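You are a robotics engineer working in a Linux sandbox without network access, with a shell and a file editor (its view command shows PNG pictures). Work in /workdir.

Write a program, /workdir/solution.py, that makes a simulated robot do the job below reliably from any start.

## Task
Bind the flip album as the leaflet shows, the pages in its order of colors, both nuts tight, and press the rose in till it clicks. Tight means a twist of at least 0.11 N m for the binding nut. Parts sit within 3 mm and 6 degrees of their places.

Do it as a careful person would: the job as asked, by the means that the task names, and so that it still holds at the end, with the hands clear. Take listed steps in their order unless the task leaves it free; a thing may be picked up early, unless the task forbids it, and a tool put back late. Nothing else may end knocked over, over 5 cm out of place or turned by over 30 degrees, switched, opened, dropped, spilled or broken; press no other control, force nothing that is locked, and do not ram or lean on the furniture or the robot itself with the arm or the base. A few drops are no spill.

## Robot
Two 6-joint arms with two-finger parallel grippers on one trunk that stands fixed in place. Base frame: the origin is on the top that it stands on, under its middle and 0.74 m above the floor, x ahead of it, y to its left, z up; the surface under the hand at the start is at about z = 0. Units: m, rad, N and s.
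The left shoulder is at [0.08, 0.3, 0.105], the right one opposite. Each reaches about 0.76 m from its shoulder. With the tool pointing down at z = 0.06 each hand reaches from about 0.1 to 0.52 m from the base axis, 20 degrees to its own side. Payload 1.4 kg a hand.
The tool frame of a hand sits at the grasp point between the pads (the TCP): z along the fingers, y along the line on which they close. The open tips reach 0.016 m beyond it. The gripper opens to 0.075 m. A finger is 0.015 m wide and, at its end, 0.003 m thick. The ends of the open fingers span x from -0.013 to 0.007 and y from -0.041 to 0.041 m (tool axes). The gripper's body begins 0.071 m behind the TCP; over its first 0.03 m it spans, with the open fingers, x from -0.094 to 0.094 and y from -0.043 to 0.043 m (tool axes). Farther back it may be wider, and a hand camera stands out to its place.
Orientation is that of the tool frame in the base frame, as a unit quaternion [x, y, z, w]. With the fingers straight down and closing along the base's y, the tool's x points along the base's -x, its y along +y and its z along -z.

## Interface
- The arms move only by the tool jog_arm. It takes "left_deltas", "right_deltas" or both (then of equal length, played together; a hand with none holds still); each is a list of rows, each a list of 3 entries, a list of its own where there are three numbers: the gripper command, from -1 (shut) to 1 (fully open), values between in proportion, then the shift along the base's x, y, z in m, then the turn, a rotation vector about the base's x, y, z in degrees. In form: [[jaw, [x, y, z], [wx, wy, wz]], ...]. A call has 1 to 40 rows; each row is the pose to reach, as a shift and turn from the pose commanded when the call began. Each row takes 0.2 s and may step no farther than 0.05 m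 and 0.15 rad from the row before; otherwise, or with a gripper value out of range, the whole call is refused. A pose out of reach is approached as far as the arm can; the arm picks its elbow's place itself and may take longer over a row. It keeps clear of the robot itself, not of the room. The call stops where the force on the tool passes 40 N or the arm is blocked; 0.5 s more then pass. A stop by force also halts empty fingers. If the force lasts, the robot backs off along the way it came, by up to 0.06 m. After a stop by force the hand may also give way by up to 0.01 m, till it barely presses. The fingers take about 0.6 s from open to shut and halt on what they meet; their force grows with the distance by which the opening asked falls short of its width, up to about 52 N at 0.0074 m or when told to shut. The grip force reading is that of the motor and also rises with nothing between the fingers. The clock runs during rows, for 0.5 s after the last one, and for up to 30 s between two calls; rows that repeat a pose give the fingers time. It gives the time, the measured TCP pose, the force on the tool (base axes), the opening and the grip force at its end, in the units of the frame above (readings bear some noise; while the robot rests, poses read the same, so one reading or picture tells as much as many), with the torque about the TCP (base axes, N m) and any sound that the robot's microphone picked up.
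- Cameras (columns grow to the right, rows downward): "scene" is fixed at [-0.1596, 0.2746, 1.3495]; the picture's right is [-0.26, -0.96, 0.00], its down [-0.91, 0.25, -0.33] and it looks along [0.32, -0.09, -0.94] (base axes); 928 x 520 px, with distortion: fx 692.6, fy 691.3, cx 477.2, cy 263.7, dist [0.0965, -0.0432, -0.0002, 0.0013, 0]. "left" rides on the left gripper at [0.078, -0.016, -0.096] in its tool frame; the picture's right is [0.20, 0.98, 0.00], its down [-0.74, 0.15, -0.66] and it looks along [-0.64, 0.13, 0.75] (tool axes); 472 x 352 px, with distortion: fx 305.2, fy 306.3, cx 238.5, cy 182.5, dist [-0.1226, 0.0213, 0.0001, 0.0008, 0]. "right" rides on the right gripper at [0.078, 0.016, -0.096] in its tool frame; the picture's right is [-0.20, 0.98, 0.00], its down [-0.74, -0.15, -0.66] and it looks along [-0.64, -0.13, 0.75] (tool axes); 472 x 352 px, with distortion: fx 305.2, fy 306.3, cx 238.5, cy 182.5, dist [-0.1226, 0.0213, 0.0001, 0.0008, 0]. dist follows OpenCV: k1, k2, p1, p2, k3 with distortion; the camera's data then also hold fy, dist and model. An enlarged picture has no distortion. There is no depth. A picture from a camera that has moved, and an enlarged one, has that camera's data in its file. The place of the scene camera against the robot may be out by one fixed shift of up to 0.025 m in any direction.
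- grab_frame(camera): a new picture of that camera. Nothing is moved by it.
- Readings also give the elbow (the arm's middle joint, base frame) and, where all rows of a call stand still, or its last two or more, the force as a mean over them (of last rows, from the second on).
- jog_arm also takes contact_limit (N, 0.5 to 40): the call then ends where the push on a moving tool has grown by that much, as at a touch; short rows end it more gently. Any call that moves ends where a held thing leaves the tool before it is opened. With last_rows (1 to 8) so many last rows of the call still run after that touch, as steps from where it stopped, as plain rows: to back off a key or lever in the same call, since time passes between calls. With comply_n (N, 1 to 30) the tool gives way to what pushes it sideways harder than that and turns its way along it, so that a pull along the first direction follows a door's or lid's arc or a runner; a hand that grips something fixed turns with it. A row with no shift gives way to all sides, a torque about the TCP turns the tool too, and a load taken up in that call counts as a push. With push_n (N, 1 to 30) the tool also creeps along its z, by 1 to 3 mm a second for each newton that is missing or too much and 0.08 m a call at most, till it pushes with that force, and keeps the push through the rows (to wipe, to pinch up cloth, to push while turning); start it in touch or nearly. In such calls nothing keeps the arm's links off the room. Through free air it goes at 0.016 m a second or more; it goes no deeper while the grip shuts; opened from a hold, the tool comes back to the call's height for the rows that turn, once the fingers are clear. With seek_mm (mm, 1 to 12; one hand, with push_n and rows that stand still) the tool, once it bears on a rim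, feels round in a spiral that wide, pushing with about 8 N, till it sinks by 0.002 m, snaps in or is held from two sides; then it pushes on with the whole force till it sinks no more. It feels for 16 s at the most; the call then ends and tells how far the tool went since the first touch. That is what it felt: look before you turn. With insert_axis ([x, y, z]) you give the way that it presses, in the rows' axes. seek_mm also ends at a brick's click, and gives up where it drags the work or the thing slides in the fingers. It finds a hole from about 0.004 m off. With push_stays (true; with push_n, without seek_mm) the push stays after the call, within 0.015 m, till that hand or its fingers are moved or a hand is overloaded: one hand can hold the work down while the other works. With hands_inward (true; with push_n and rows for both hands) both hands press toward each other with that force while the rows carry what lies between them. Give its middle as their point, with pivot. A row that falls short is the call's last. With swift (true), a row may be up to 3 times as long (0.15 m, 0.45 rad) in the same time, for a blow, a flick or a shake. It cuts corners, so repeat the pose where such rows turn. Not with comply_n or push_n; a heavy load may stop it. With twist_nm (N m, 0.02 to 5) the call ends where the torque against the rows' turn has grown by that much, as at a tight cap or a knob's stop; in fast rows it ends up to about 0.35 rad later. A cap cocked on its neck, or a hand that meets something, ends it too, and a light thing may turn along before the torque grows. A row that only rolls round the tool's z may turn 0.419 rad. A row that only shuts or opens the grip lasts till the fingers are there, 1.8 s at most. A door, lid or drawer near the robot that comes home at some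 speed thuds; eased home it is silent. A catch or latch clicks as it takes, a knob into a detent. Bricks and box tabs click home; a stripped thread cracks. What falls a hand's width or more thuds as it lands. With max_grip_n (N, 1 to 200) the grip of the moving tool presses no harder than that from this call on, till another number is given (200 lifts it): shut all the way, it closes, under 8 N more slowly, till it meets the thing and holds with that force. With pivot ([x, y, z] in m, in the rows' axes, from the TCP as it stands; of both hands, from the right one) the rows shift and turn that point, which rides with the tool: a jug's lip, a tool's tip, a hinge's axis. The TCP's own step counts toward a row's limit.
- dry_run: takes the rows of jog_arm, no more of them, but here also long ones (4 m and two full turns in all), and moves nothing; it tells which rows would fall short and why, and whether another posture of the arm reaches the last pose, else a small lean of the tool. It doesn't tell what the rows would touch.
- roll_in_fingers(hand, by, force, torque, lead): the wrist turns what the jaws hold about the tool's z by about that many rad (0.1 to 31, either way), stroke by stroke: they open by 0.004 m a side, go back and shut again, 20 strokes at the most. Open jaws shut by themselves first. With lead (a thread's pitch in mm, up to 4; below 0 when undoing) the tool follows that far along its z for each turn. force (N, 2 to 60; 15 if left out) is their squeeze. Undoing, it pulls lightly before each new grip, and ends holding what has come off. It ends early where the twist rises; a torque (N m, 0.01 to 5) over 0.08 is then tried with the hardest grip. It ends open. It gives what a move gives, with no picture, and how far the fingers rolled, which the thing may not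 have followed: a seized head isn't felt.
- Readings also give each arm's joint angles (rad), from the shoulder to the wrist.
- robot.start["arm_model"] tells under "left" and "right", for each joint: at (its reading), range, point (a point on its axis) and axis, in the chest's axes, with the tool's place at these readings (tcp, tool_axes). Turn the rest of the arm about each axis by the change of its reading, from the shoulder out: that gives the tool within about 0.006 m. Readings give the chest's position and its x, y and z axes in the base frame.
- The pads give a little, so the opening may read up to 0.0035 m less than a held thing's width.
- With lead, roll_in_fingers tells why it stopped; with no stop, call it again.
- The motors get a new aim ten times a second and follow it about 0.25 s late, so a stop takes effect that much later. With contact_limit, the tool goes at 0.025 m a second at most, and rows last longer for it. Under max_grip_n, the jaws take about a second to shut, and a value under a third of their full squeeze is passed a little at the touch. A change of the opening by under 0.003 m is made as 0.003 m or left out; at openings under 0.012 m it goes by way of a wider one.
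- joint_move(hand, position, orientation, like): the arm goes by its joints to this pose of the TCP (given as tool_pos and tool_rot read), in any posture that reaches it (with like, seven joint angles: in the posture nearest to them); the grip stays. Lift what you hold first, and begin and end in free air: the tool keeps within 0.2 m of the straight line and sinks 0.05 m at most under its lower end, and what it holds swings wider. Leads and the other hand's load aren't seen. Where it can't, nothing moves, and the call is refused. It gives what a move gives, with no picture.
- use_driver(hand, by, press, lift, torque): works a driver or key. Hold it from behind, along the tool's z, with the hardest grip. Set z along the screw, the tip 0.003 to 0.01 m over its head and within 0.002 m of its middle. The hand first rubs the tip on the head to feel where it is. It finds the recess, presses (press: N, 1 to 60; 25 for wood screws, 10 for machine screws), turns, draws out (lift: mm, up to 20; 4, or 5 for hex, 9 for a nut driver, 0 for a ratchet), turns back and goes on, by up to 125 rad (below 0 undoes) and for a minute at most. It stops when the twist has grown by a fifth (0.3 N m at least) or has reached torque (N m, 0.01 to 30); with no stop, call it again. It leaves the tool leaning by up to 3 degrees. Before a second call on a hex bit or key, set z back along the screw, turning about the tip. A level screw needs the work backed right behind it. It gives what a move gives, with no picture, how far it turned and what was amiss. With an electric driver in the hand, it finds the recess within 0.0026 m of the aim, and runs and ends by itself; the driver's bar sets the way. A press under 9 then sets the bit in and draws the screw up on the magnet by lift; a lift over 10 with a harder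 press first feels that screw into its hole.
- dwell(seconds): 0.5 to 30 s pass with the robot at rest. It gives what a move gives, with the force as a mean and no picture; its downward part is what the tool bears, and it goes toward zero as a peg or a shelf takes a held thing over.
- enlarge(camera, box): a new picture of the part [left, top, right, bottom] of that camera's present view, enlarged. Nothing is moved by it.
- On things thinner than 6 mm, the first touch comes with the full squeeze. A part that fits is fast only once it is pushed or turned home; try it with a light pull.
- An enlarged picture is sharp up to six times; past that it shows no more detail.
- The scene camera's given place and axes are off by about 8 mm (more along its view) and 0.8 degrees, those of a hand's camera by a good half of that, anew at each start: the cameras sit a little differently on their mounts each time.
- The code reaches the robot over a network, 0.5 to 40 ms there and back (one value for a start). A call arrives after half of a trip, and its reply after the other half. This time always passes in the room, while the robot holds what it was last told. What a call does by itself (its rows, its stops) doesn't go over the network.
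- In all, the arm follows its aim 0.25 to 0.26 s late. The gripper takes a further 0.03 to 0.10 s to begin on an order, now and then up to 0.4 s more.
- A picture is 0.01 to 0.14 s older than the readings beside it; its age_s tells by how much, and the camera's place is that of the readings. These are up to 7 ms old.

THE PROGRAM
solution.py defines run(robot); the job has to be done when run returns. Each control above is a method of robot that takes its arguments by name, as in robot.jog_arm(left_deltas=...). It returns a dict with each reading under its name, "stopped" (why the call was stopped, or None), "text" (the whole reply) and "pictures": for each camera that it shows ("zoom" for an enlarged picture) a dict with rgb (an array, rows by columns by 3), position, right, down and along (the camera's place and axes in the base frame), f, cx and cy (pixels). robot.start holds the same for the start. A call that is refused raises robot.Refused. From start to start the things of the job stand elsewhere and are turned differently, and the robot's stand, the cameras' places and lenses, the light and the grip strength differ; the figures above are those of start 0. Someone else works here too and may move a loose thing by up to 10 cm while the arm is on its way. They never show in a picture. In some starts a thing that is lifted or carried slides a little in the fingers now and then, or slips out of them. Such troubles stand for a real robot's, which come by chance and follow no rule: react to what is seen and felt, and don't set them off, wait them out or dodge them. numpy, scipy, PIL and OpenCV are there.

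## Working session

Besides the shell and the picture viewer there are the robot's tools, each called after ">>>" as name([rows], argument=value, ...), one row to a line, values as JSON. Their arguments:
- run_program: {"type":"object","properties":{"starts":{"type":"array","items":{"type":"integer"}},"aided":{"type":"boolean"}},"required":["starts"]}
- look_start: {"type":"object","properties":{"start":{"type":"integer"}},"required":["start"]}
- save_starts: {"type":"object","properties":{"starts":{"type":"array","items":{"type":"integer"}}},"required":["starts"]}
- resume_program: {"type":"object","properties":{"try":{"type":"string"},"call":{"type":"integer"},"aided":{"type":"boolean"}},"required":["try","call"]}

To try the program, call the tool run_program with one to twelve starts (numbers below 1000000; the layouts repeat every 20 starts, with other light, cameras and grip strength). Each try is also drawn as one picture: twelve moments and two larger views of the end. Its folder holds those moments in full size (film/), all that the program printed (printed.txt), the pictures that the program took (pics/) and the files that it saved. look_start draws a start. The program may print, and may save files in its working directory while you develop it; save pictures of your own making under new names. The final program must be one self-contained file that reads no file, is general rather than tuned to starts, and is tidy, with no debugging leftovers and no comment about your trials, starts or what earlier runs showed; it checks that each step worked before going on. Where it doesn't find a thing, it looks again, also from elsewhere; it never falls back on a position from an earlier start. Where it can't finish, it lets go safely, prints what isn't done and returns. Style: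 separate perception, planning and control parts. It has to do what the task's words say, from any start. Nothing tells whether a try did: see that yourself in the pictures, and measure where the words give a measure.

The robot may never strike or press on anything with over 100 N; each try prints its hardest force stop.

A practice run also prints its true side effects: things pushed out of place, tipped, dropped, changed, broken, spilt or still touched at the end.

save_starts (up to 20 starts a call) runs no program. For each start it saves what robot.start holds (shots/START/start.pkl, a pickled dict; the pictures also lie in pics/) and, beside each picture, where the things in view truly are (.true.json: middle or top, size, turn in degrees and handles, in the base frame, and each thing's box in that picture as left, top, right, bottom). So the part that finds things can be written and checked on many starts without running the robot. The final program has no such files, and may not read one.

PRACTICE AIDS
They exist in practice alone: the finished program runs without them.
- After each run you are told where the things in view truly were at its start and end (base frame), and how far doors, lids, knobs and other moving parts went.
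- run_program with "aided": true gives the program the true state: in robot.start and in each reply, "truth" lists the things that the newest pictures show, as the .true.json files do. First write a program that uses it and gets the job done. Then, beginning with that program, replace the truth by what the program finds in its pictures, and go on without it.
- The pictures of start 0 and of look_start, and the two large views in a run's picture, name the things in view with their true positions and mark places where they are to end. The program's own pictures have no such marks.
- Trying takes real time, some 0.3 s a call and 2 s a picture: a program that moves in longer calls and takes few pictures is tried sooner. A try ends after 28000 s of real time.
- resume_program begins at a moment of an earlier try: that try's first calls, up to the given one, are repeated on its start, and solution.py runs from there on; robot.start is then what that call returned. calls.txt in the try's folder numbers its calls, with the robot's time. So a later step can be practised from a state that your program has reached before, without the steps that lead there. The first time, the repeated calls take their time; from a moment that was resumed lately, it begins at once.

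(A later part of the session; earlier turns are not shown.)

```bash
cd /workdir; cat src/h_look.py src/i_handle.py
```

```text
# ------------------------------------------------------------------------------------------------ looking

# Where each arm looks first, and where it looks for what is still missing: radius, bearing and roll in degrees.
SURVEY = {"left": [(0.40, -15, 0), (0.50, -42, 0), (0.40, -58, 0), (0.34, -55, -70), (0.25, -48, 0), (0.17, -45, 0),
                   (0.25, -10, 0), (0.30, 5, 70), (0.40, 25, 0), (0.18, 50, 0), (0.38, 55, 0)],
          "right": [(0.44, -2, 0), (0.42, 18, 0), (0.45, 42, 0), (0.36, 58, 50), (0.36, 48, -60), (0.24, 45, 0),
                    (0.20, 100, 0), (0.22, 5, 0)]}
OUTSKIRTS = {"left": [(0.11, 40, 0), (0.11, -30, 0), (0.20, -95, 0), (0.28, 30, -60), (0.22, 95, 0), (0.38, 85, 0),
                      (0.52, 55, 0), (0.52, 30, 0), (0.52, 5, 0)],
             "right": [(0.11, 0, 0), (0.11, 65, 0), (0.28, 75, 0), (0.33, 25, 60), (0.33, -8, 0), (0.54, 0, 0), (0.54, 18, 0)]}
CLOSE_UP = 75 * MM


class Unfinished(Exception):
    """A step failed for good."""


class Lookout:
    """Finds things with the hands' cameras and keeps the world model and the calibration up to date."""

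    def __init__(self, arms, world):
        self.arms, self.world = arms, world
        self.calibration = Calibration(arms)

    def park(self, arm):
        if not arm.parked:
            arm.jaw = FULL_OPENING
            arm.parked = arm.travel(arm.chain.rest, hand_points(FULL_OPENING), self.world.obstacles())

    def make_room_for(self, arm):
        for other in self.arms:
            if other is not arm:
                self.park(other)

    def may_stand_at(self, arm, joints):
        """Whether a hand stays clear of the other arm's parking place and of the body. Near that, the robot is asked."""
        hand, shoulder = arm.chain.hand(joints), arm.chain.points[0]
        by_pole = np.linalg.norm(np.linspace(shoulder[:2], hand[:2, 3], 20), axis=1).min() < 60 * MM
        if by_pole or (apply(hand, hand_points(FULL_OPENING))[:, 1] * np.sign(shoulder[1])).min() < -0.195:
            return False
        if arm.chain.radius(hand[:3, 3]) > 0.21 and length(hand[:2, 3]) > 0.19:
            return True
        self.make_room_for(arm)
        way_in = joint_line(arm.chain, arm.goal, arm.chain.nearest(raised(hand, 45 * MM), joints, lever=0.02)[0])
        answers = (arm.try_out(way_in + end) for end in ([joints], []))
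        return not any("no clear posture" in text or ("would meet" in text and "last pose" in text) for text in answers)

    def look_at(self, arm, target, distance=0.27, roll=0.0):
        """A picture of a point, or None where the arm cannot see it."""
        obstacles = self.world.obstacles()
        for joints in itertools.islice(viewpoints(arm.chain, arm.mount, target, distance, roll, obstacles), 25):
            self.make_room_for(arm)
            arm.jaw = FULL_OPENING
            if self.may_stand_at(arm, joints) and arm.travel(joints, hand_points(FULL_OPENING), obstacles):
                return arm.look()
        return None

    def look_with_either(self, target, roll=0.0):
        for arm in sorted(self.arms, key=lambda arm: arm.chain.radius(target) + 0.15 * arm.parked):
            view = self.look_at(arm, target, 0.25 + max(target[2] - 0.03, 0), roll)
            if view is not None:
                return arm, view
        return None, None

    def sweep(self, arm, targets):
        for radius, bearing, roll in targets[arm.side]:
            view = self.look_at(arm, arm.chain.around(radius, bearing * DEG, 0.01), roll=roll * DEG)
            if view is not None:
                yield view

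    def views_for(self, hints):
        """Takes pictures of likely places, then of the first one's surroundings, then of the whole table."""
        targets = [(hint, 0) for hint in hints]
        if hints:
            targets += [(hints[0], 60), (hints[0], -60)] + [(hints[0] + np.r_[0.09 * out, 0], 0) for out in ring(6)]
        for target, roll in targets:
            arm, view = self.look_with_either(target, roll * DEG)
            if view is not None:
                yield arm, view
        for targets in (OUTSKIRTS, SURVEY):
            for arm in sorted(self.arms, key=lambda arm: arm.chain.radius(hints[0]) if hints else 0):
                for view in self.sweep(arm, targets):
                    yield arm, view

    def sight(self, arm, thing, view):
        """Updates a thing's place from a picture; tells whether that shows it about where it was."""
        if isinstance(thing, Round):
            return self.sight_closely(arm, thing, view, thing.position, [thing.place])
        fit = thing.fit_near(view, thing.place)
        say("sight", thing.name, fit.share, fit.count, pose_vector(inverse(thing.place) @ fit.world), fit.world[2, 3] * 1e3, tilt_of(fit.world) / DEG)
        if not thing.is_clear(fit):
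            return False
        thing.place = fit.world
        for level in (MAT_TOP, REST_TOP):
            if abs(thing.position[2] - level) < 2 * MM and tilt_of(thing.place) < 1.3 * DEG:
                mark = self.calibration.add(arm, fit, level)
                self.calibration.solve((4,))
                thing.place = mark.place
        return True

    def sight_closely(self, arm, thing, view, point, known=()):
        if not view.shows(view.project(point)):
            return False
        fit = fit_turned(arm.look_closely(view, point, CLOSE_UP), thing.model, point, known)
        say("close", thing.name, fit.share, fit.count, fit.agreement, fit.world[:3, 3], tilt_of(fit.world) / DEG, lowest(fit.world, thing.model.points) * 1e3)
        if not (thing.is_clear(fit) and self.world.may_be(thing, view, fit.world[:3, 3])):
            return False
        thing.place = thing.resting(fit, (0, MAT_TOP, REST_TOP + 4 * MM))
        return True

    def candidates(self, thing, views):
        """Likely places of a round part in these pictures, the likeliest first."""
        scored = [(score, point) for view in views for score, point in turned_candidates(view, thing.model)
                  if score > 1.0 and self.world.may_be(thing, view, point)]
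        points = []
        for _, point in sorted(scored, key=lambda entry: -entry[0]):
            if all(length((point - other)[:2]) > 20 * MM for other in points):
                points.append(point)
        return points

    def spot(self, arm, thing, view):
        """Looks for a thing anywhere in a picture."""
        if isinstance(thing, Round):
            return any(self.sight_closely(arm, thing, view, point) for point in self.candidates(thing, [view])[:2])
        places = [fit.world for fit in thing.find(view) if not self.world.is_taken(thing, fit.world[:3, 3])]
        if places:
            thing.place = min(places, key=lambda place: length(place[:3, 3] - thing.position))
            say("spotted", thing.name, thing.position, turn_vector(thing.place[:3, :3]) / DEG)
        return bool(places)

    def locate(self, thing, hints=None):
        hints = [np.array([*thing.position[:2], 0.015])] if hints is None else hints
        if not any(self.spot(arm, thing, view) for arm, view in self.views_for(hints)):
            raise Unfinished(f"cannot find the {thing.name}")
        thing.lost = False

    def calibrate(self):
        """Looks over the table with both arms and calibrates them by the boards; gives the pictures and the boards."""
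        views = {}
        for arm in self.arms:
            views[arm] = list(self.sweep(arm, SURVEY))
            arm.mount, arm.gains = inverse(locate_mount(views[arm], arm.given_mount).seen), white_balance(views[arm])
            for view in views[arm]:
                arm.update(view)
                for fit in find_boards(view, PAGE_ORDER + ("front",), slack=3):
                    if fit.extent > 0.55:
                        self.calibration.add(arm, fit, REST_TOP, reach=0.1)
        self.calibration.solve((300, 100, 30, 10, 5))
        self.calibration.clear()
        fits = [(arm, fit) for arm in views for view in views[arm] for fit in find_boards(view, BOARDS)]
        for arm, fit in fits:
            if fit.model.name != "back":
                self.calibration.add(arm, fit, REST_TOP, reach=15 * MM)
        self.calibration.solve((10, 4, 4))
        return [view for arm in views for view in views[arm]], [fit for _, fit in fits]

    def survey(self):
        """Finds all parts of the album."""
        views, fits = self.calibrate()
        for name in ["back"] + LAYERS:
            thing = Album(np.eye(4)) if name == "back" else Flat(BOARDS[name], np.eye(4))
            own = [fit for fit in fits if fit.model.name == name and not self.world.is_taken(thing, fit.world[:3, 3])]
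            if own:
                thing.place = min(own, key=lambda fit: fit.spread).world
            else:
                self.locate(thing, [twin.position for twin in self.world.named(name)])
            self.world.things.append(thing)
            if abs(thing.position[2] - REST_TOP) < 4 * MM:
                self.world.fixed += rest_boxes(thing.model, levelled(thing.place, REST_TOP))
        self.world.add_kit()
        for part in (NUT, NUT, ROSE):
            thing = Round(part, np.eye(4))
            self.locate(thing, self.candidates(thing, views)[:3])
            self.world.things.append(thing)


# ----------------------------------------------------------------------------------------------- handling

HELD_PRIOR = pose_information(4 * MM, 0.7 * MM, 3 * MM, 2 * DEG, 8 * DEG, 1.5 * DEG)
JUST_GRIPPED_PRIOR = pose_information(3 * MM, 0.7 * MM, 0.6 * MM, 2 * DEG, 4 * DEG, 1.5 * DEG)
CARRY_HEIGHT = 55 * MM


class Setback(Exception):
    """A part has slipped, or what it was meant for is not as expected."""


class Handler:
    """Picks things up, carries them and puts them down."""

    def __init__(self, lookout, keep_off):
        self.lookout, self.world, self.keep_off = lookout, lookout.world, keep_off
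        self.left = lookout.arms[0]

    def reaches(self, arm, hand, opening, *left_out, **limits):
        joints = can_work_at(arm.chain, hand, opening, self.world.obstacles(*left_out), **limits)
        return joints is not None and self.lookout.may_stand_at(arm, joints)

    def choose_grip(self, arm, thing, suits, view=None, skip=0):
        """The cheapest grip that the arm can take and that suits what comes next, or None."""
        if arm.chain.radius(thing.position) > 0.66:
            return None
        grips, lift = (board_grips(thing), 15 * MM) if isinstance(thing, Flat) else (turned_grips(thing, arm.chain, view), 30 * MM)
        good = (grip for grip in sorted(grips, key=lambda grip: grip.cost)
                if self.reaches(arm, raised(thing.place @ grip.hand, grip.spare), grip.opening, thing, lift=lift, room=grip.room)
                and suits(grip))
        first = list(itertools.islice(good, skip + 1))
        return first[-1] if first else None

    def approach(self, arm, thing, grip):
        """Goes above a thing and looks at it; gives the picture if it lies as thought, else finds it anew."""
        hand, before = thing.place @ grip.hand, thing.place
        above = arm.chain.nearest(backed_off(hand, 70 * MM if isinstance(thing, Album) else 45 * MM), arm.chain.solve(hand), lever=0.02)[0]
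        self.lookout.make_room_for(arm)
        arm.jaw = max(grip.opening, 50 * MM) if isinstance(thing, Round) else grip.opening
        if not arm.travel(above, hand_points(arm.jaw), self.world.obstacles()):
            return None
        view = arm.look()
        if not (self.lookout.sight(arm, thing, view) or self.lookout.spot(arm, thing, view)):
            self.lookout.locate(thing)
            return None
        turned = length(before[:3, 2] - thing.place[:3, 2]) / 3 if isinstance(thing, Round) else gap_between(before, thing.place) * 12
        return view if length(before[:3, 3] - thing.position) < 8 * MM and turned < 0.1 else None

    def pick(self, arm, thing, suits):
        """Takes a thing with a grip that suits what comes next and lifts it a little; gives the grip, or None."""
        for attempt in range(7):
            grip = self.choose_grip(arm, thing, suits, skip=attempt // 2)
            if grip is None:
                return None
            view = self.approach(arm, thing, grip)
            grip = view and self.choose_grip(arm, thing, suits, view, skip=attempt // 2)
            if not grip:
                continue
            hand, arm.jaw = thing.place @ grip.hand, grip.opening
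            if length(turn_vector(hand[:3, :3] @ arm.hand[:3, :3].T)) > 12 * DEG and not self.approach(arm, thing, grip):
                continue
            if self.grasp(arm, thing, grip, shifted(hand, thing.position - (hand @ inverse(grip.hand))[:3, 3])):
                return grip
            self.let_go(arm, grip.opening)
        return None

    def grasp(self, arm, thing, grip, hand):
        arm.jaw = grip.opening
        if not arm.settle(raised(hand, 20 * MM if isinstance(thing, Round) else 12 * MM), 1.5 * MM, stages=1):
            return False
        arm.lower(arm.hand[2, 3] - hand[2, 3], overtravel=1.5 * MM)
        arm.set_jaw(0, grip.force)
        say("grip", thing.name, grip.cost, arm.opening, arm.reply[arm.side + "_grip_force"], pose_vector(inverse(hand) @ arm.hand))
        self.lookout.calibration.disturb()
        arm.held = inverse(arm.hand) @ thing.place
        arm.held[1, 3] = inverse(grip.hand)[1, 3]
        if isinstance(thing, Round):
            axis = arm.held[:3, 2]
            arm.held[:3, :3] = turn(np.cross(axis, unit(axis * (1, 0, 1)))) @ arm.held[:3, :3]
        prior = JUST_GRIPPED_PRIOR if isinstance(thing, Round) else HELD_PRIOR
        if not (arm.holds(thing.model.width) and (self.measure_held(arm, thing, arm.look(), prior) or isinstance(thing, Round))):
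            return False
        arm.slide(raised(hand, 15 * MM), step=5 * MM)
        return True

    def let_go(self, arm, opening, rise=25 * MM):
        arm.set_jaw(opening)
        arm.held = None
        arm.slide(raised(arm.hand, rise / 2), step=6 * MM, lever=0.03)
        arm.slide(backed_off(arm.hand, rise / 2), lever=0.03)

    def carry(self, arm, thing, hand, height=CARRY_HEIGHT):
        joints = arm.chain.nearest(hand, arm.chain.seed(hand), lever=0.03)[0]
        points = np.vstack([hand_points(thing.model.width), apply(arm.held, thing.model.points)])
        if not (arm.holds(thing.model.width) and arm.travel(joints, points, self.world.obstacles(thing), height)):
            raise Setback

    def measure_held(self, arm, thing, view, prior=HELD_PRIOR):
        """Updates how a thing sits in the fingers; tells whether the picture shows it there."""
        if isinstance(thing, Round):
            view = arm.look_closely(view, (arm.hand @ arm.held)[:3, 3], CLOSE_UP)
        fits = []
        for reaches in ((5, 3, 2), (16, 12, 8, 5, 3, 2)):
            fits.append(thing.fit(view, inverse(arm.mount) @ arm.held, reaches, information=prior))
            say("held", fits[-1].share, fits[-1].count, pose_vector(inverse(arm.held) @ arm.mount @ fits[-1].seen))
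            if fits[-1].share > 0.7:
                break
        fit = max(fits, key=lambda fit: fit.share)
        if fit.share < 0.5 or fit.count < 18:
            return False
        held = arm.mount @ fit.seen
        if thing.model is ROSE:
            # A ragged outline tells little about the distance, which is therefore left to the prior.
            sight, axes = held[:3, 3] - arm.mount[:3, 3], arm.held[:3, :3]
            weights = axes @ (prior.diagonal()[:3] * (1, 0, 1) * (sight @ axes))
            held = shifted(held, -sight * ((held - arm.held)[:3, 3] @ weights) / (sight @ weights))
            say("   moved", pose_vector(inverse(arm.held) @ held))
        arm.held = held
        return True

    def check_held(self, arm, thing, strictly=True):
        """Gives a picture of a held thing, and measures that. Strictly, the picture has to show it."""
        view = arm.look()
        if not (arm.holds(thing.model.width) and (self.measure_held(arm, thing, view) or not strictly)):
            raise Setback
        return view

    def put(self, arm, thing, place, grip):
        """Sets a held thing down. Where the floor is higher than thought, the arm's give takes that up."""
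        self.carry(arm, thing, raised(place @ grip.hand, 20 * MM), height=45 * MM)
        self.measure_held(arm, thing, arm.look())
        arm.ease_to(raised(place @ grip.hand, 10 * MM), stages=1)
        floor = lowest(place, thing.model.points)
        arm.lower(min(lowest(arm.hand @ arm.held, thing.model.points) - floor,
                      lowest(arm.hand, hand_points(grip.opening)) - min(floor, MAT_TOP) + 1 * MM), overtravel=1 * MM)
        thing.place = arm.hand @ arm.held if isinstance(thing, Round) else place
        self.let_go(arm, grip.opening)

    def attempt(self, arm, thing, suits, deliver):
        """Picks a thing up and delivers it; tells whether there was a grip for that.

        After a setback the thing goes back where it came from, or is looked for if it has left the hand.
        """
        grip = self.pick(arm, thing, suits)
        if grip is None:
            return False
        origin = thing.place
        for step in (lambda: deliver(grip), lambda: self.put(arm, thing, origin, grip)):
            try:
                step()
                return True
            except Setback:
                say("SETBACK", thing.name, arm.opening, (arm.hand @ arm.held)[:3, 3])
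                arm.set_jaw(0)
                if not arm.holds(thing.model.width):
                    break
                arm.slide(raised(arm.hand, max(CARRY_HEIGHT + 15 * MM - lowest(arm.hand @ arm.held, thing.model.points), 0)), 5 * MM)
        else:
            arm.touch_down()
        thing.place, thing.lost = arm.hand @ arm.held, True
        self.let_go(arm, grip.opening, 10 * MM)
        return True

    def free_spot(self, arm, thing):
        """A place on the table that this arm and the left one reach and that is seen to be bare."""
        spots = spots_for(thing, arm.chain, self.left.chain, self.world, self.keep_off)
        low, high = thing.model.bounds[:, :2] + np.array([[-12], [12]]) * MM
        footprint = np.array([(x, y, 3 * MM) for x in np.arange(low[0], high[0], 5 * MM) for y in np.arange(low[1], high[1], 5 * MM)])
        for _ in range(5):
            view = self.lookout.look_at(arm, spots[0][:3, 3]) if spots else None
            for spot in spots if view else []:
                if view.is_bare(apply(spot, footprint)):
                    return spot
            spots = [spot for spot in spots if length(spot[:3, 3] - spots[0][:3, 3]) > 50 * MM]
        raise Unfinished(f"no room to set the {thing.name} down")

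    def shift(self, thing):
        """Moves a thing to where the left arm gets at it well, as far upright as one move can; False without a grip."""
        options = [(self.choose_grip(arm, thing, lambda grip: True), arm) for arm in self.lookout.arms]
        for _, arm in sorted((option for option in options if option[0]), key=lambda option: option[0].cost):
            spot = self.free_spot(arm, thing)

            def way(grip):
                return next((place for place in ways_to_set_down(thing, grip, spot)
                             if self.reaches(arm, place @ grip.hand, grip.opening, thing, lift=25 * MM, room=5 * MM)), None)

            def deliver(grip):
                place = way(grip)
                say("rearrange", thing.name, arm.side, place[:3, 3], grip.pitch / DEG, tilt_of(place) / DEG)
                self.put(arm, thing, place, grip)

            if self.attempt(arm, thing, lambda grip: way(grip) is not None, deliver):
                self.lookout.locate(thing)
                return True
        return False

    def sweep_aside(self, thing):
        """Sweeps a board off what it leans on with the tips of the shut fingers; tells whether it moved."""
        arm, before = self.left, thing.position
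        stroke = next((hands for hands in sweeps_for(thing, arm.chain, self.world.obstacles(thing))
                       if all(self.reaches(arm, hand, 0.0, thing, room=0) for hand in hands[::8] + hands[-1:])), None)
        if stroke is None:
            return False
        above = arm.chain.nearest(raised(stroke[0], 15 * MM), arm.chain.solve(stroke[0]))[0]
        self.lookout.make_room_for(arm)
        arm.jaw = 0.0
        if not arm.travel(above, hand_points(0.0), self.world.obstacles()):
            return False
        arm.settle(raised(stroke[0], 10 * MM), 1.5 * MM, stages=1)
        arm.lower(arm.hand[2, 3] - stroke[0][2, 3], overtravel=1 * MM)
        say("sweep from", thing.name, stroke[0][:3, 3], pose_vector(inverse(stroke[0]) @ arm.hand), [round(hand[2, 3] * 1e3) for hand in stroke])
        path = [arm.goal]
        for hand in stroke[1:]:
            path += straight_line(arm.chain, path[-1], hand, 4.5 * MM)
        arm.follow(path[1:], free=False)
        say("swept", thing.name, stroke[-1][:3, 3], arm.force, pose_vector(inverse(stroke[-1]) @ arm.hand), arm.reply["stopped"])
        arm.slide(raised(arm.hand, 25 * MM), lever=0.03)
        self.lookout.locate(thing)
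        return length(thing.position - before) > 6 * MM

    def rearrange(self, thing):
        """Shifts a thing. Where the fingers find no room, it is swept free or a neighbour is shifted instead."""
        moves = [self.shift] + [self.sweep_aside] * isinstance(thing, Flat)
        leans = abs(thing.place[2, 1]) > np.sin(10 * DEG)
        if any(move(thing) for move in (moves[::-1] if leans else moves)):
            return
        if not any(self.shift(neighbour) for neighbour in self.world.neighbours(thing, 35 * MM)):
            raise Unfinished(f"no way to take hold of the {thing.name}")
        self.lookout.locate(thing)

    def bring(self, thing, suits, deliver, is_done, prepare=lambda: None):
        """Has the left arm deliver a thing, as often as it takes till it is seen to be in its place."""
        for _ in range(10):
            if thing.lost:
                self.lookout.locate(thing)
            prepare()
            if not self.attempt(self.left, thing, suits, deliver):
                self.rearrange(thing)
            elif is_done():
                return
        raise Unfinished(f"the {thing.name} does not get to its place")
```

```bash
cd /workdir; cat src/j_place.py src/k_stack.py src/l_fit.py src/y_job.py src/z_main.py
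```

```text
# ----------------------------------------------------------------------------------------------- the job

POSTS_PRIOR = pose_information(1.5 * MM, 1.5 * MM, 0.4 * MM, 0.1 * DEG, 0.1 * DEG, 0.4 * DEG)


class Workplace:
    """Keeps the album at its site on the mat, where the left arm works on it."""

    def __init__(self, lookout):
        self.lookout, self.world, self.arm = lookout, lookout.world, lookout.arms[0]
        self.album = self.world.named("back")[0]
        self.site = album_site(self.world, self.arm.chain)
        self.handler = Handler(lookout, self.site[:3, 3])

    def is_in_the_way(self, thing):
        boards = Obstacles([box for other in self.world.things if isinstance(other, Flat) for box in other.boxes()])
        return (boards.clearance(apply(thing.place, thing.model.points)) < 1.5 * MM
                or Obstacles(Album(self.site).boxes()).clearance(thing.position[None]) < 28 * MM)

    def clear_the_way(self):
        """Takes small parts off the boards and off the album's site."""
        for thing in self.world.things:
            for _ in range(3):
                if isinstance(thing, Round) and self.is_in_the_way(thing):
                    self.handler.rearrange(thing)

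    def view_album(self):
        """A picture from just above the album, along its spine."""
        arm, album = self.arm, self.album
        hand = levelled(album.place) @ pose(hand_rotation(0), (-28 * MM, 0, album.height + 32 * MM))
        joints = arm.chain.solve(hand)
        self.lookout.make_room_for(arm)
        if arm.hand[2, 3] < hand[2, 3] - 2 * MM:
            arm.slide(raised(arm.hand, hand[2, 3] - arm.hand[2, 3]), lever=0.03)
        arm.jaw = FULL_OPENING
        if joints is not None and arm.travel(joints, hand_points(FULL_OPENING), self.world.obstacles(album), height=0.07):
            return arm.look()
        return self.lookout.look_at(arm, album.position) or arm.look()

    def find_album(self):
        for _ in range(3):
            view = self.view_album()
            if self.lookout.sight(self.arm, self.album, view):
                return
            if not self.lookout.spot(self.arm, self.album, view):
                self.lookout.locate(self.album)

    def is_at_site(self):
        offset = pose_vector(inverse(self.site) @ self.album.place)
        return (length(offset[:2]) < 30 * MM and abs(offset[2]) < 3.5 * MM
                and length(offset[3:5]) < 4 * DEG and abs(offset[5]) < 20 * DEG)

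    def set_up(self):
        """Brings the album to its site unless it lies there."""
        def suits(grip):
            return self.handler.reaches(self.arm, self.site @ grip.hand, grip.opening, self.album)

        def is_done():
            self.find_album()
            return self.is_at_site()

        if not self.is_at_site():
            self.handler.bring(self.album, suits, lambda grip: self.handler.put(self.arm, self.album, self.site, grip), is_done)

    def is_on_album(self, thing):
        outline = apply(thing.place, thing.model.points) * (1, 1, 0) + EZ * (self.album.position[2] + 2 * MM)
        return Obstacles(self.album.boxes()).clearance(outline) < 4 * MM

    def get_ready_for(self, thing):
        """Sets a board apart that has fallen on or against the album, and brings the album to its site."""
        if self.is_on_album(thing):
            for _ in range(4):
                self.handler.rearrange(thing)
                if not self.is_on_album(thing):
                    self.find_album()
                    break
        self.set_up()

    def see_posts(self, thing):
        """Measures a held thing, and corrects the album's place from what shows beside it; gives the picture, or None."""
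        view = self.handler.check_held(self.arm, thing)
        fit = self.album.fit(view, inverse(view.camera) @ self.album.place, (5, 3, 2), self.hidden_by(thing, view),
                             information=POSTS_PRIOR)
        say("posts", fit.share, fit.count, self.album.share_of_posts(fit), pose_vector(inverse(self.album.place) @ fit.world))
        if not ((fit.count > 15 and fit.share > 0.45) or (fit.count > 6 and self.album.share_of_posts(fit) > 0.55)):
            return None
        self.album.place = fit.world
        return view

    def check_posts(self, thing):
        """Tries that from three places, as the hand and its load may hide the posts."""
        hand = self.arm.chain.hand(self.arm.goal)
        for back in (0, 20 * MM, -12 * MM):
            if back:
                self.arm.slide(shifted(hand, unit(hand[:3, 0] * (1, 1, 0)) * back))
            view = self.see_posts(thing)
            if view is not None:
                return view
        raise Setback

    def hidden_by(self, thing, view):
        """What the hand and the thing in it hide of a picture."""
        hidden = view.hidden.copy()
        view.hide(apply(inverse(self.arm.mount) @ self.arm.held, thing.model.points), 4, hidden)
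        return hidden

    def was_delivered(self, thing):
        """Whether a thing left the hand over the album. If it was taken back instead, the album is looked for anew."""
        if length((thing.position - self.album.position)[:2]) < 70 * MM:
            return True
        if not thing.lost:
            self.find_album()
        return False

    def view_with(self, expected, from_afar=False):
        """Looks at the album as it should be now, and gives the picture."""
        view = (from_afar and self.lookout.look_at(self.arm, self.album.position, 0.24)) or self.view_album()
        if self.lookout.sight(self.arm, expected, view) or self.lookout.spot(self.arm, expected, view):
            self.album.place = expected.place
        return view

    def touch(self, point):
        """Sets the tips of the shut fingers on a point of the album."""
        arm = self.arm
        hand = self.album.place @ tips_at(hand_rotation(0), *point)
        above = raised(hand, max(self.album.height - point[2], 0) + 8 * MM)
        arm.set_jaw(0)
        arm.slide(raised(above, 15 * MM), step=15 * MM)
        arm.settle(above, 1.0 * MM, stages=1)
        arm.lower(arm.hand[2, 3] - hand[2, 3], overtravel=3 * MM, step=4 * MM)


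class Step:
    """A part of the job, done at the workplace."""

    def __init__(self, work):
        self.work, self.world, self.arm, self.album, self.handler = work, work.world, work.arm, work.album, work.handler


ON_POSTS_PRIOR = pose_information(0.7 * MM, 0.7 * MM, 5 * MM, 2 * DEG, 5 * DEG, 0.5 * DEG)


class Stacking(Step):
    """Threads the boards onto the album's posts."""

    def seat_for(self, thing, grip):
        """How a board held with a grip is to lie in the album's frame, or None where the arm cannot do that."""
        album, seat = self.album, self.album.seat(thing.model, 0)
        for way in [seat, seat @ flat_pose(0, 0, 0, np.pi)] if thing.name == "spacer" else [seat]:
            hand = raised(album.place @ way, album.top) @ grip.hand
            if self.handler.reaches(self.arm, hand, grip.opening, album, thing, lift=POST_TOP + 14 * MM - album.top):
                return way
        return None

    def thread(self, thing, grip):
        """Brings a held board onto the posts and lets it go just above its place."""
        arm, album, board, seat = self.arm, self.album, thing.model, self.seat_for(thing, grip)

        def over(z, y=0.0):
            return album.place @ shifted(seat, (0, y, z))

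        def hole_heights():
            return apply(inverse(over(POST_TOP)) @ arm.hand @ arm.held, board.holes())[:, 2]

        def offs():
            return (apply(inverse(over(POST_TOP)) @ arm.hand @ arm.held, board.holes()) - board.holes()).ravel() * 1e3

        self.handler.carry(arm, thing, over(POST_TOP + 12 * MM, -45 * MM) @ grip.hand, SAFE_HEIGHT)
        for _ in range(7):
            self.work.check_posts(thing)
            arm.settle(over(POST_TOP + 4 * MM) @ inverse(arm.held), 0.7 * MM, stages=1)
            say("   hover", offs())
            arm.lower(hole_heights().max() + 7 * MM, overtravel=0)
            self.handler.check_held(arm, thing, strictly=False)
            say("   in", offs())
            if hole_heights().max() < -3.8 * MM:
                break
            say("MISSED", thing.name)
            arm.slide(raised(arm.hand, 20 * MM), step=5 * MM)
            arm.slide(over(POST_TOP + 12 * MM, -45 * MM) @ inverse(arm.held))
        else:
            raise Setback
        floor = album.position[2] + album.top + (4.5 if board.name == "spacer" else 0.5) * MM
        arm.lower(lowest(arm.hand, hand_points(board.width)) - floor, overtravel=0, step=4 * MM)
        say("   down", offs() + np.tile([0, 0, POST_TOP - album.top], 2) * 1e3)
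        arm.set_jaw(board.width + 10 * MM)
        thing.place, arm.held = over(album.top), None

    def height_over_seat(self, thing, view):
        """How far a board on the posts stands above its seat; None unless the picture shows it on them."""
        seat, holes = self.album.place @ self.album.seat(thing.model, self.album.top), thing.model.holes()
        for guess in (seat, *(seat @ pose(turn(EY * lean * DEG), EZ * 10 * MM) for lean in (-6, 0, 6))):
            fit = thing.fit(view, inverse(view.camera) @ guess, (8, 5, 3, 2), information=ON_POSTS_PRIOR)
            offsets = apply(inverse(seat) @ fit.world, holes) - holes
            say("layer", thing.name, fit.share, fit.count, offsets.ravel() * 1e3, tilt_of(fit.world) / DEG)
            if fit.share > 0.58 and np.abs(offsets[:, :2]).max() < 3.5 * MM and looks_right(view, thing.model, fit.seen):
                return np.abs(offsets[:, 2]).max()
        return None

    def is_stacked(self, thing):
        """Looks at the album; tells whether the board lies flat on it with the posts through its holes."""
        if not self.work.was_delivered(thing):
            return False
        doubts = 0
        while doubts < 4:
            stacked = self.album.with_layer(thing.model)
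            height = self.height_over_seat(thing, self.work.view_with(stacked, from_afar=doubts == 2))
            if height is not None and height < 4 * MM:
                return True
            if height is not None:
                say("PRESS", thing.name)
                self.work.touch((-8 * MM, HOLE_Y, stacked.top))
            doubts += 1 if height else 2
        thing.lost = True
        return False

    def stack(self, name):
        thing = max(self.world.named(name), key=lambda thing: thing.position[1])
        self.handler.bring(thing, lambda grip: self.seat_for(thing, grip) is not None, lambda grip: self.thread(thing, grip),
                           lambda: self.is_stacked(thing), lambda: self.work.get_ready_for(thing))
        self.album.layers = self.album.with_layer(thing.model).layers
        self.world.things.remove(thing)


class Fitting(Step):
    """Brings a round part to its seat on top of the album. foot is where its lowest point is to be."""

    PLAY, LEAN = 7 * MM, 20 * DEG

    def seat_for(self, thing, grip, foot):
        """How a part held with a grip is to stand in the album's frame, or None where the arm cannot do that."""
        if grip.pitch > 38 * DEG:
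            return None
        bearing = self.arm.chain.bearing(apply(self.album.place, foot)) - yaw_of(self.album.place)
        for swing in sorted(range(-105, 106, 15), key=lambda swing: abs(swing + 60)):
            seat = flat_pose(*(foot - EZ * thing.model.foot), bearing + swing * DEG + np.pi - yaw_of(grip.hand))
            if self.handler.reaches(self.arm, raised(self.album.place @ seat @ grip.hand, 2 * MM), thing.model.width + 6 * MM,
                                    thing, lift=25 * MM, room=1 * MM):
                return seat
        return None

    def measure(self, thing):
        self.work.check_posts(thing)

    def hover(self, thing, grip, seat, offset):
        """Measures a held part and the album, then holds the part upright at an offset from a seat."""
        arm, foot = self.arm, EZ * thing.model.foot
        above = raised(self.album.place @ seat @ grip.hand, offset[2] + 18 * MM)
        self.handler.carry(arm, thing, shifted(above, -above[:3, 0] * (1, 1, 0) * 6 * MM), SAFE_HEIGHT)
        self.measure(thing)
        lean = np.cross((arm.hand @ arm.held)[:3, 2], EZ)
        hand = pose(turn(lean * (length(lean) > 4 * DEG)) @ arm.hand[:3, :3])
        goal = apply(self.album.place, apply(seat, foot) + offset)
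        arm.settle(shifted(hand, goal - apply(hand @ arm.held, foot)), 0.6 * MM, stages=1)
        say("   hover", self.foot_offset(thing, seat) * 1e3, "aim", offset * 1e3)

    def foot_offset(self, thing, seat):
        foot = EZ * thing.model.foot
        return apply(inverse(self.album.place) @ self.arm.hand @ self.arm.held, foot) - apply(seat, foot)

    def release(self, thing, seat):
        thing.place = self.album.place @ seat
        self.handler.let_go(self.arm, thing.model.width + 7 * MM)

    def is_seated(self, thing, foot):
        """Looks at the album; tells whether the part stands upright at its seat."""
        if not self.work.was_delivered(thing):
            return False
        seat = pose(None, foot - EZ * thing.model.foot)
        view = self.work.view_with(self.album.with_fitting(thing.model, seat))
        thing.place = goal = self.album.place @ seat
        if not self.work.lookout.sight(self.arm, thing, view):
            self.work.lookout.locate(thing)
        say("seated", thing.name, (thing.position - goal[:3, 3]) * 1e3, tilt_of(thing.place) / DEG)
        return length((thing.position - goal[:3, 3])[:2]) < self.PLAY and tilt_of(thing.place) < self.LEAN

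    def bring(self, thing, foot, deliver):
        self.handler.bring(thing, lambda grip: self.seat_for(thing, grip, foot) is not None,
                           lambda grip: deliver(thing, grip, self.seat_for(thing, grip, foot)),
                           lambda: self.is_seated(thing, foot), self.work.set_up)

    def book(self, thing, foot):
        """From now on the part counts as one with the album."""
        self.album.fittings.append((thing.model, pose(None, foot - EZ * thing.model.foot)))
        self.world.things.remove(thing)


class Job:
    """The steps in their order, and what is left of them."""

    def __init__(self, robot):
        self.arms = [Arm(robot, "left"), Arm(robot, "right")]
        self.lookout = Lookout(self.arms, World())
        self.work = None
        self.steps = ([("find the parts", self.prepare, ())]
                      + [(f"stack the {name}" + " page" * (name in PAGE_ORDER) + " cover" * (name == "front"), self.stack, (name,))
                         for name in LAYERS]
                      + [("tighten a nut", self.fasten, (hole,)) for hole in BOARDS["back"].holes()]
                      + [("press the rose in", self.decorate, ())])

    def prepare(self):
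        self.lookout.survey()
        self.work = Workplace(self.lookout)
        checkpoint("surveyed")
        self.work.clear_the_way()

    def stack(self, name):
        Stacking(self.work).stack(name)

    def fasten(self, hole):
        Screwing(self.work, hole).fasten()

    def decorate(self):
        Decorating(self.work).decorate()

    def do(self):
        while self.steps:
            title, step, arguments = self.steps[0]
            checkpoint(title)
            step(*arguments)
            self.steps.pop(0)

    def withdraw(self):
        """Sets down whatever a hand still holds, and takes both hands away."""
        for arm in self.arms:
            if arm.held is not None:
                arm.touch_down()
            if not arm.parked:
                arm.stop_pressing()
                arm.set_jaw(arm.opening + 12 * MM)
                arm.slide(raised(arm.hand, max(0.11 - arm.hand[2, 3], 0)), lever=0.03)
                self.lookout.park(arm)


def run(robot):
    job = Job(robot)
    try:
        job.do()
        print("The album is bound, both nuts are tight and the rose has clicked in.")
    except Exception as trouble:
        print(f"Stopped: {trouble}. Not done: " + ", ".join(title for title, _, _ in job.steps) + ".")
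    finally:
        job.withdraw()
```

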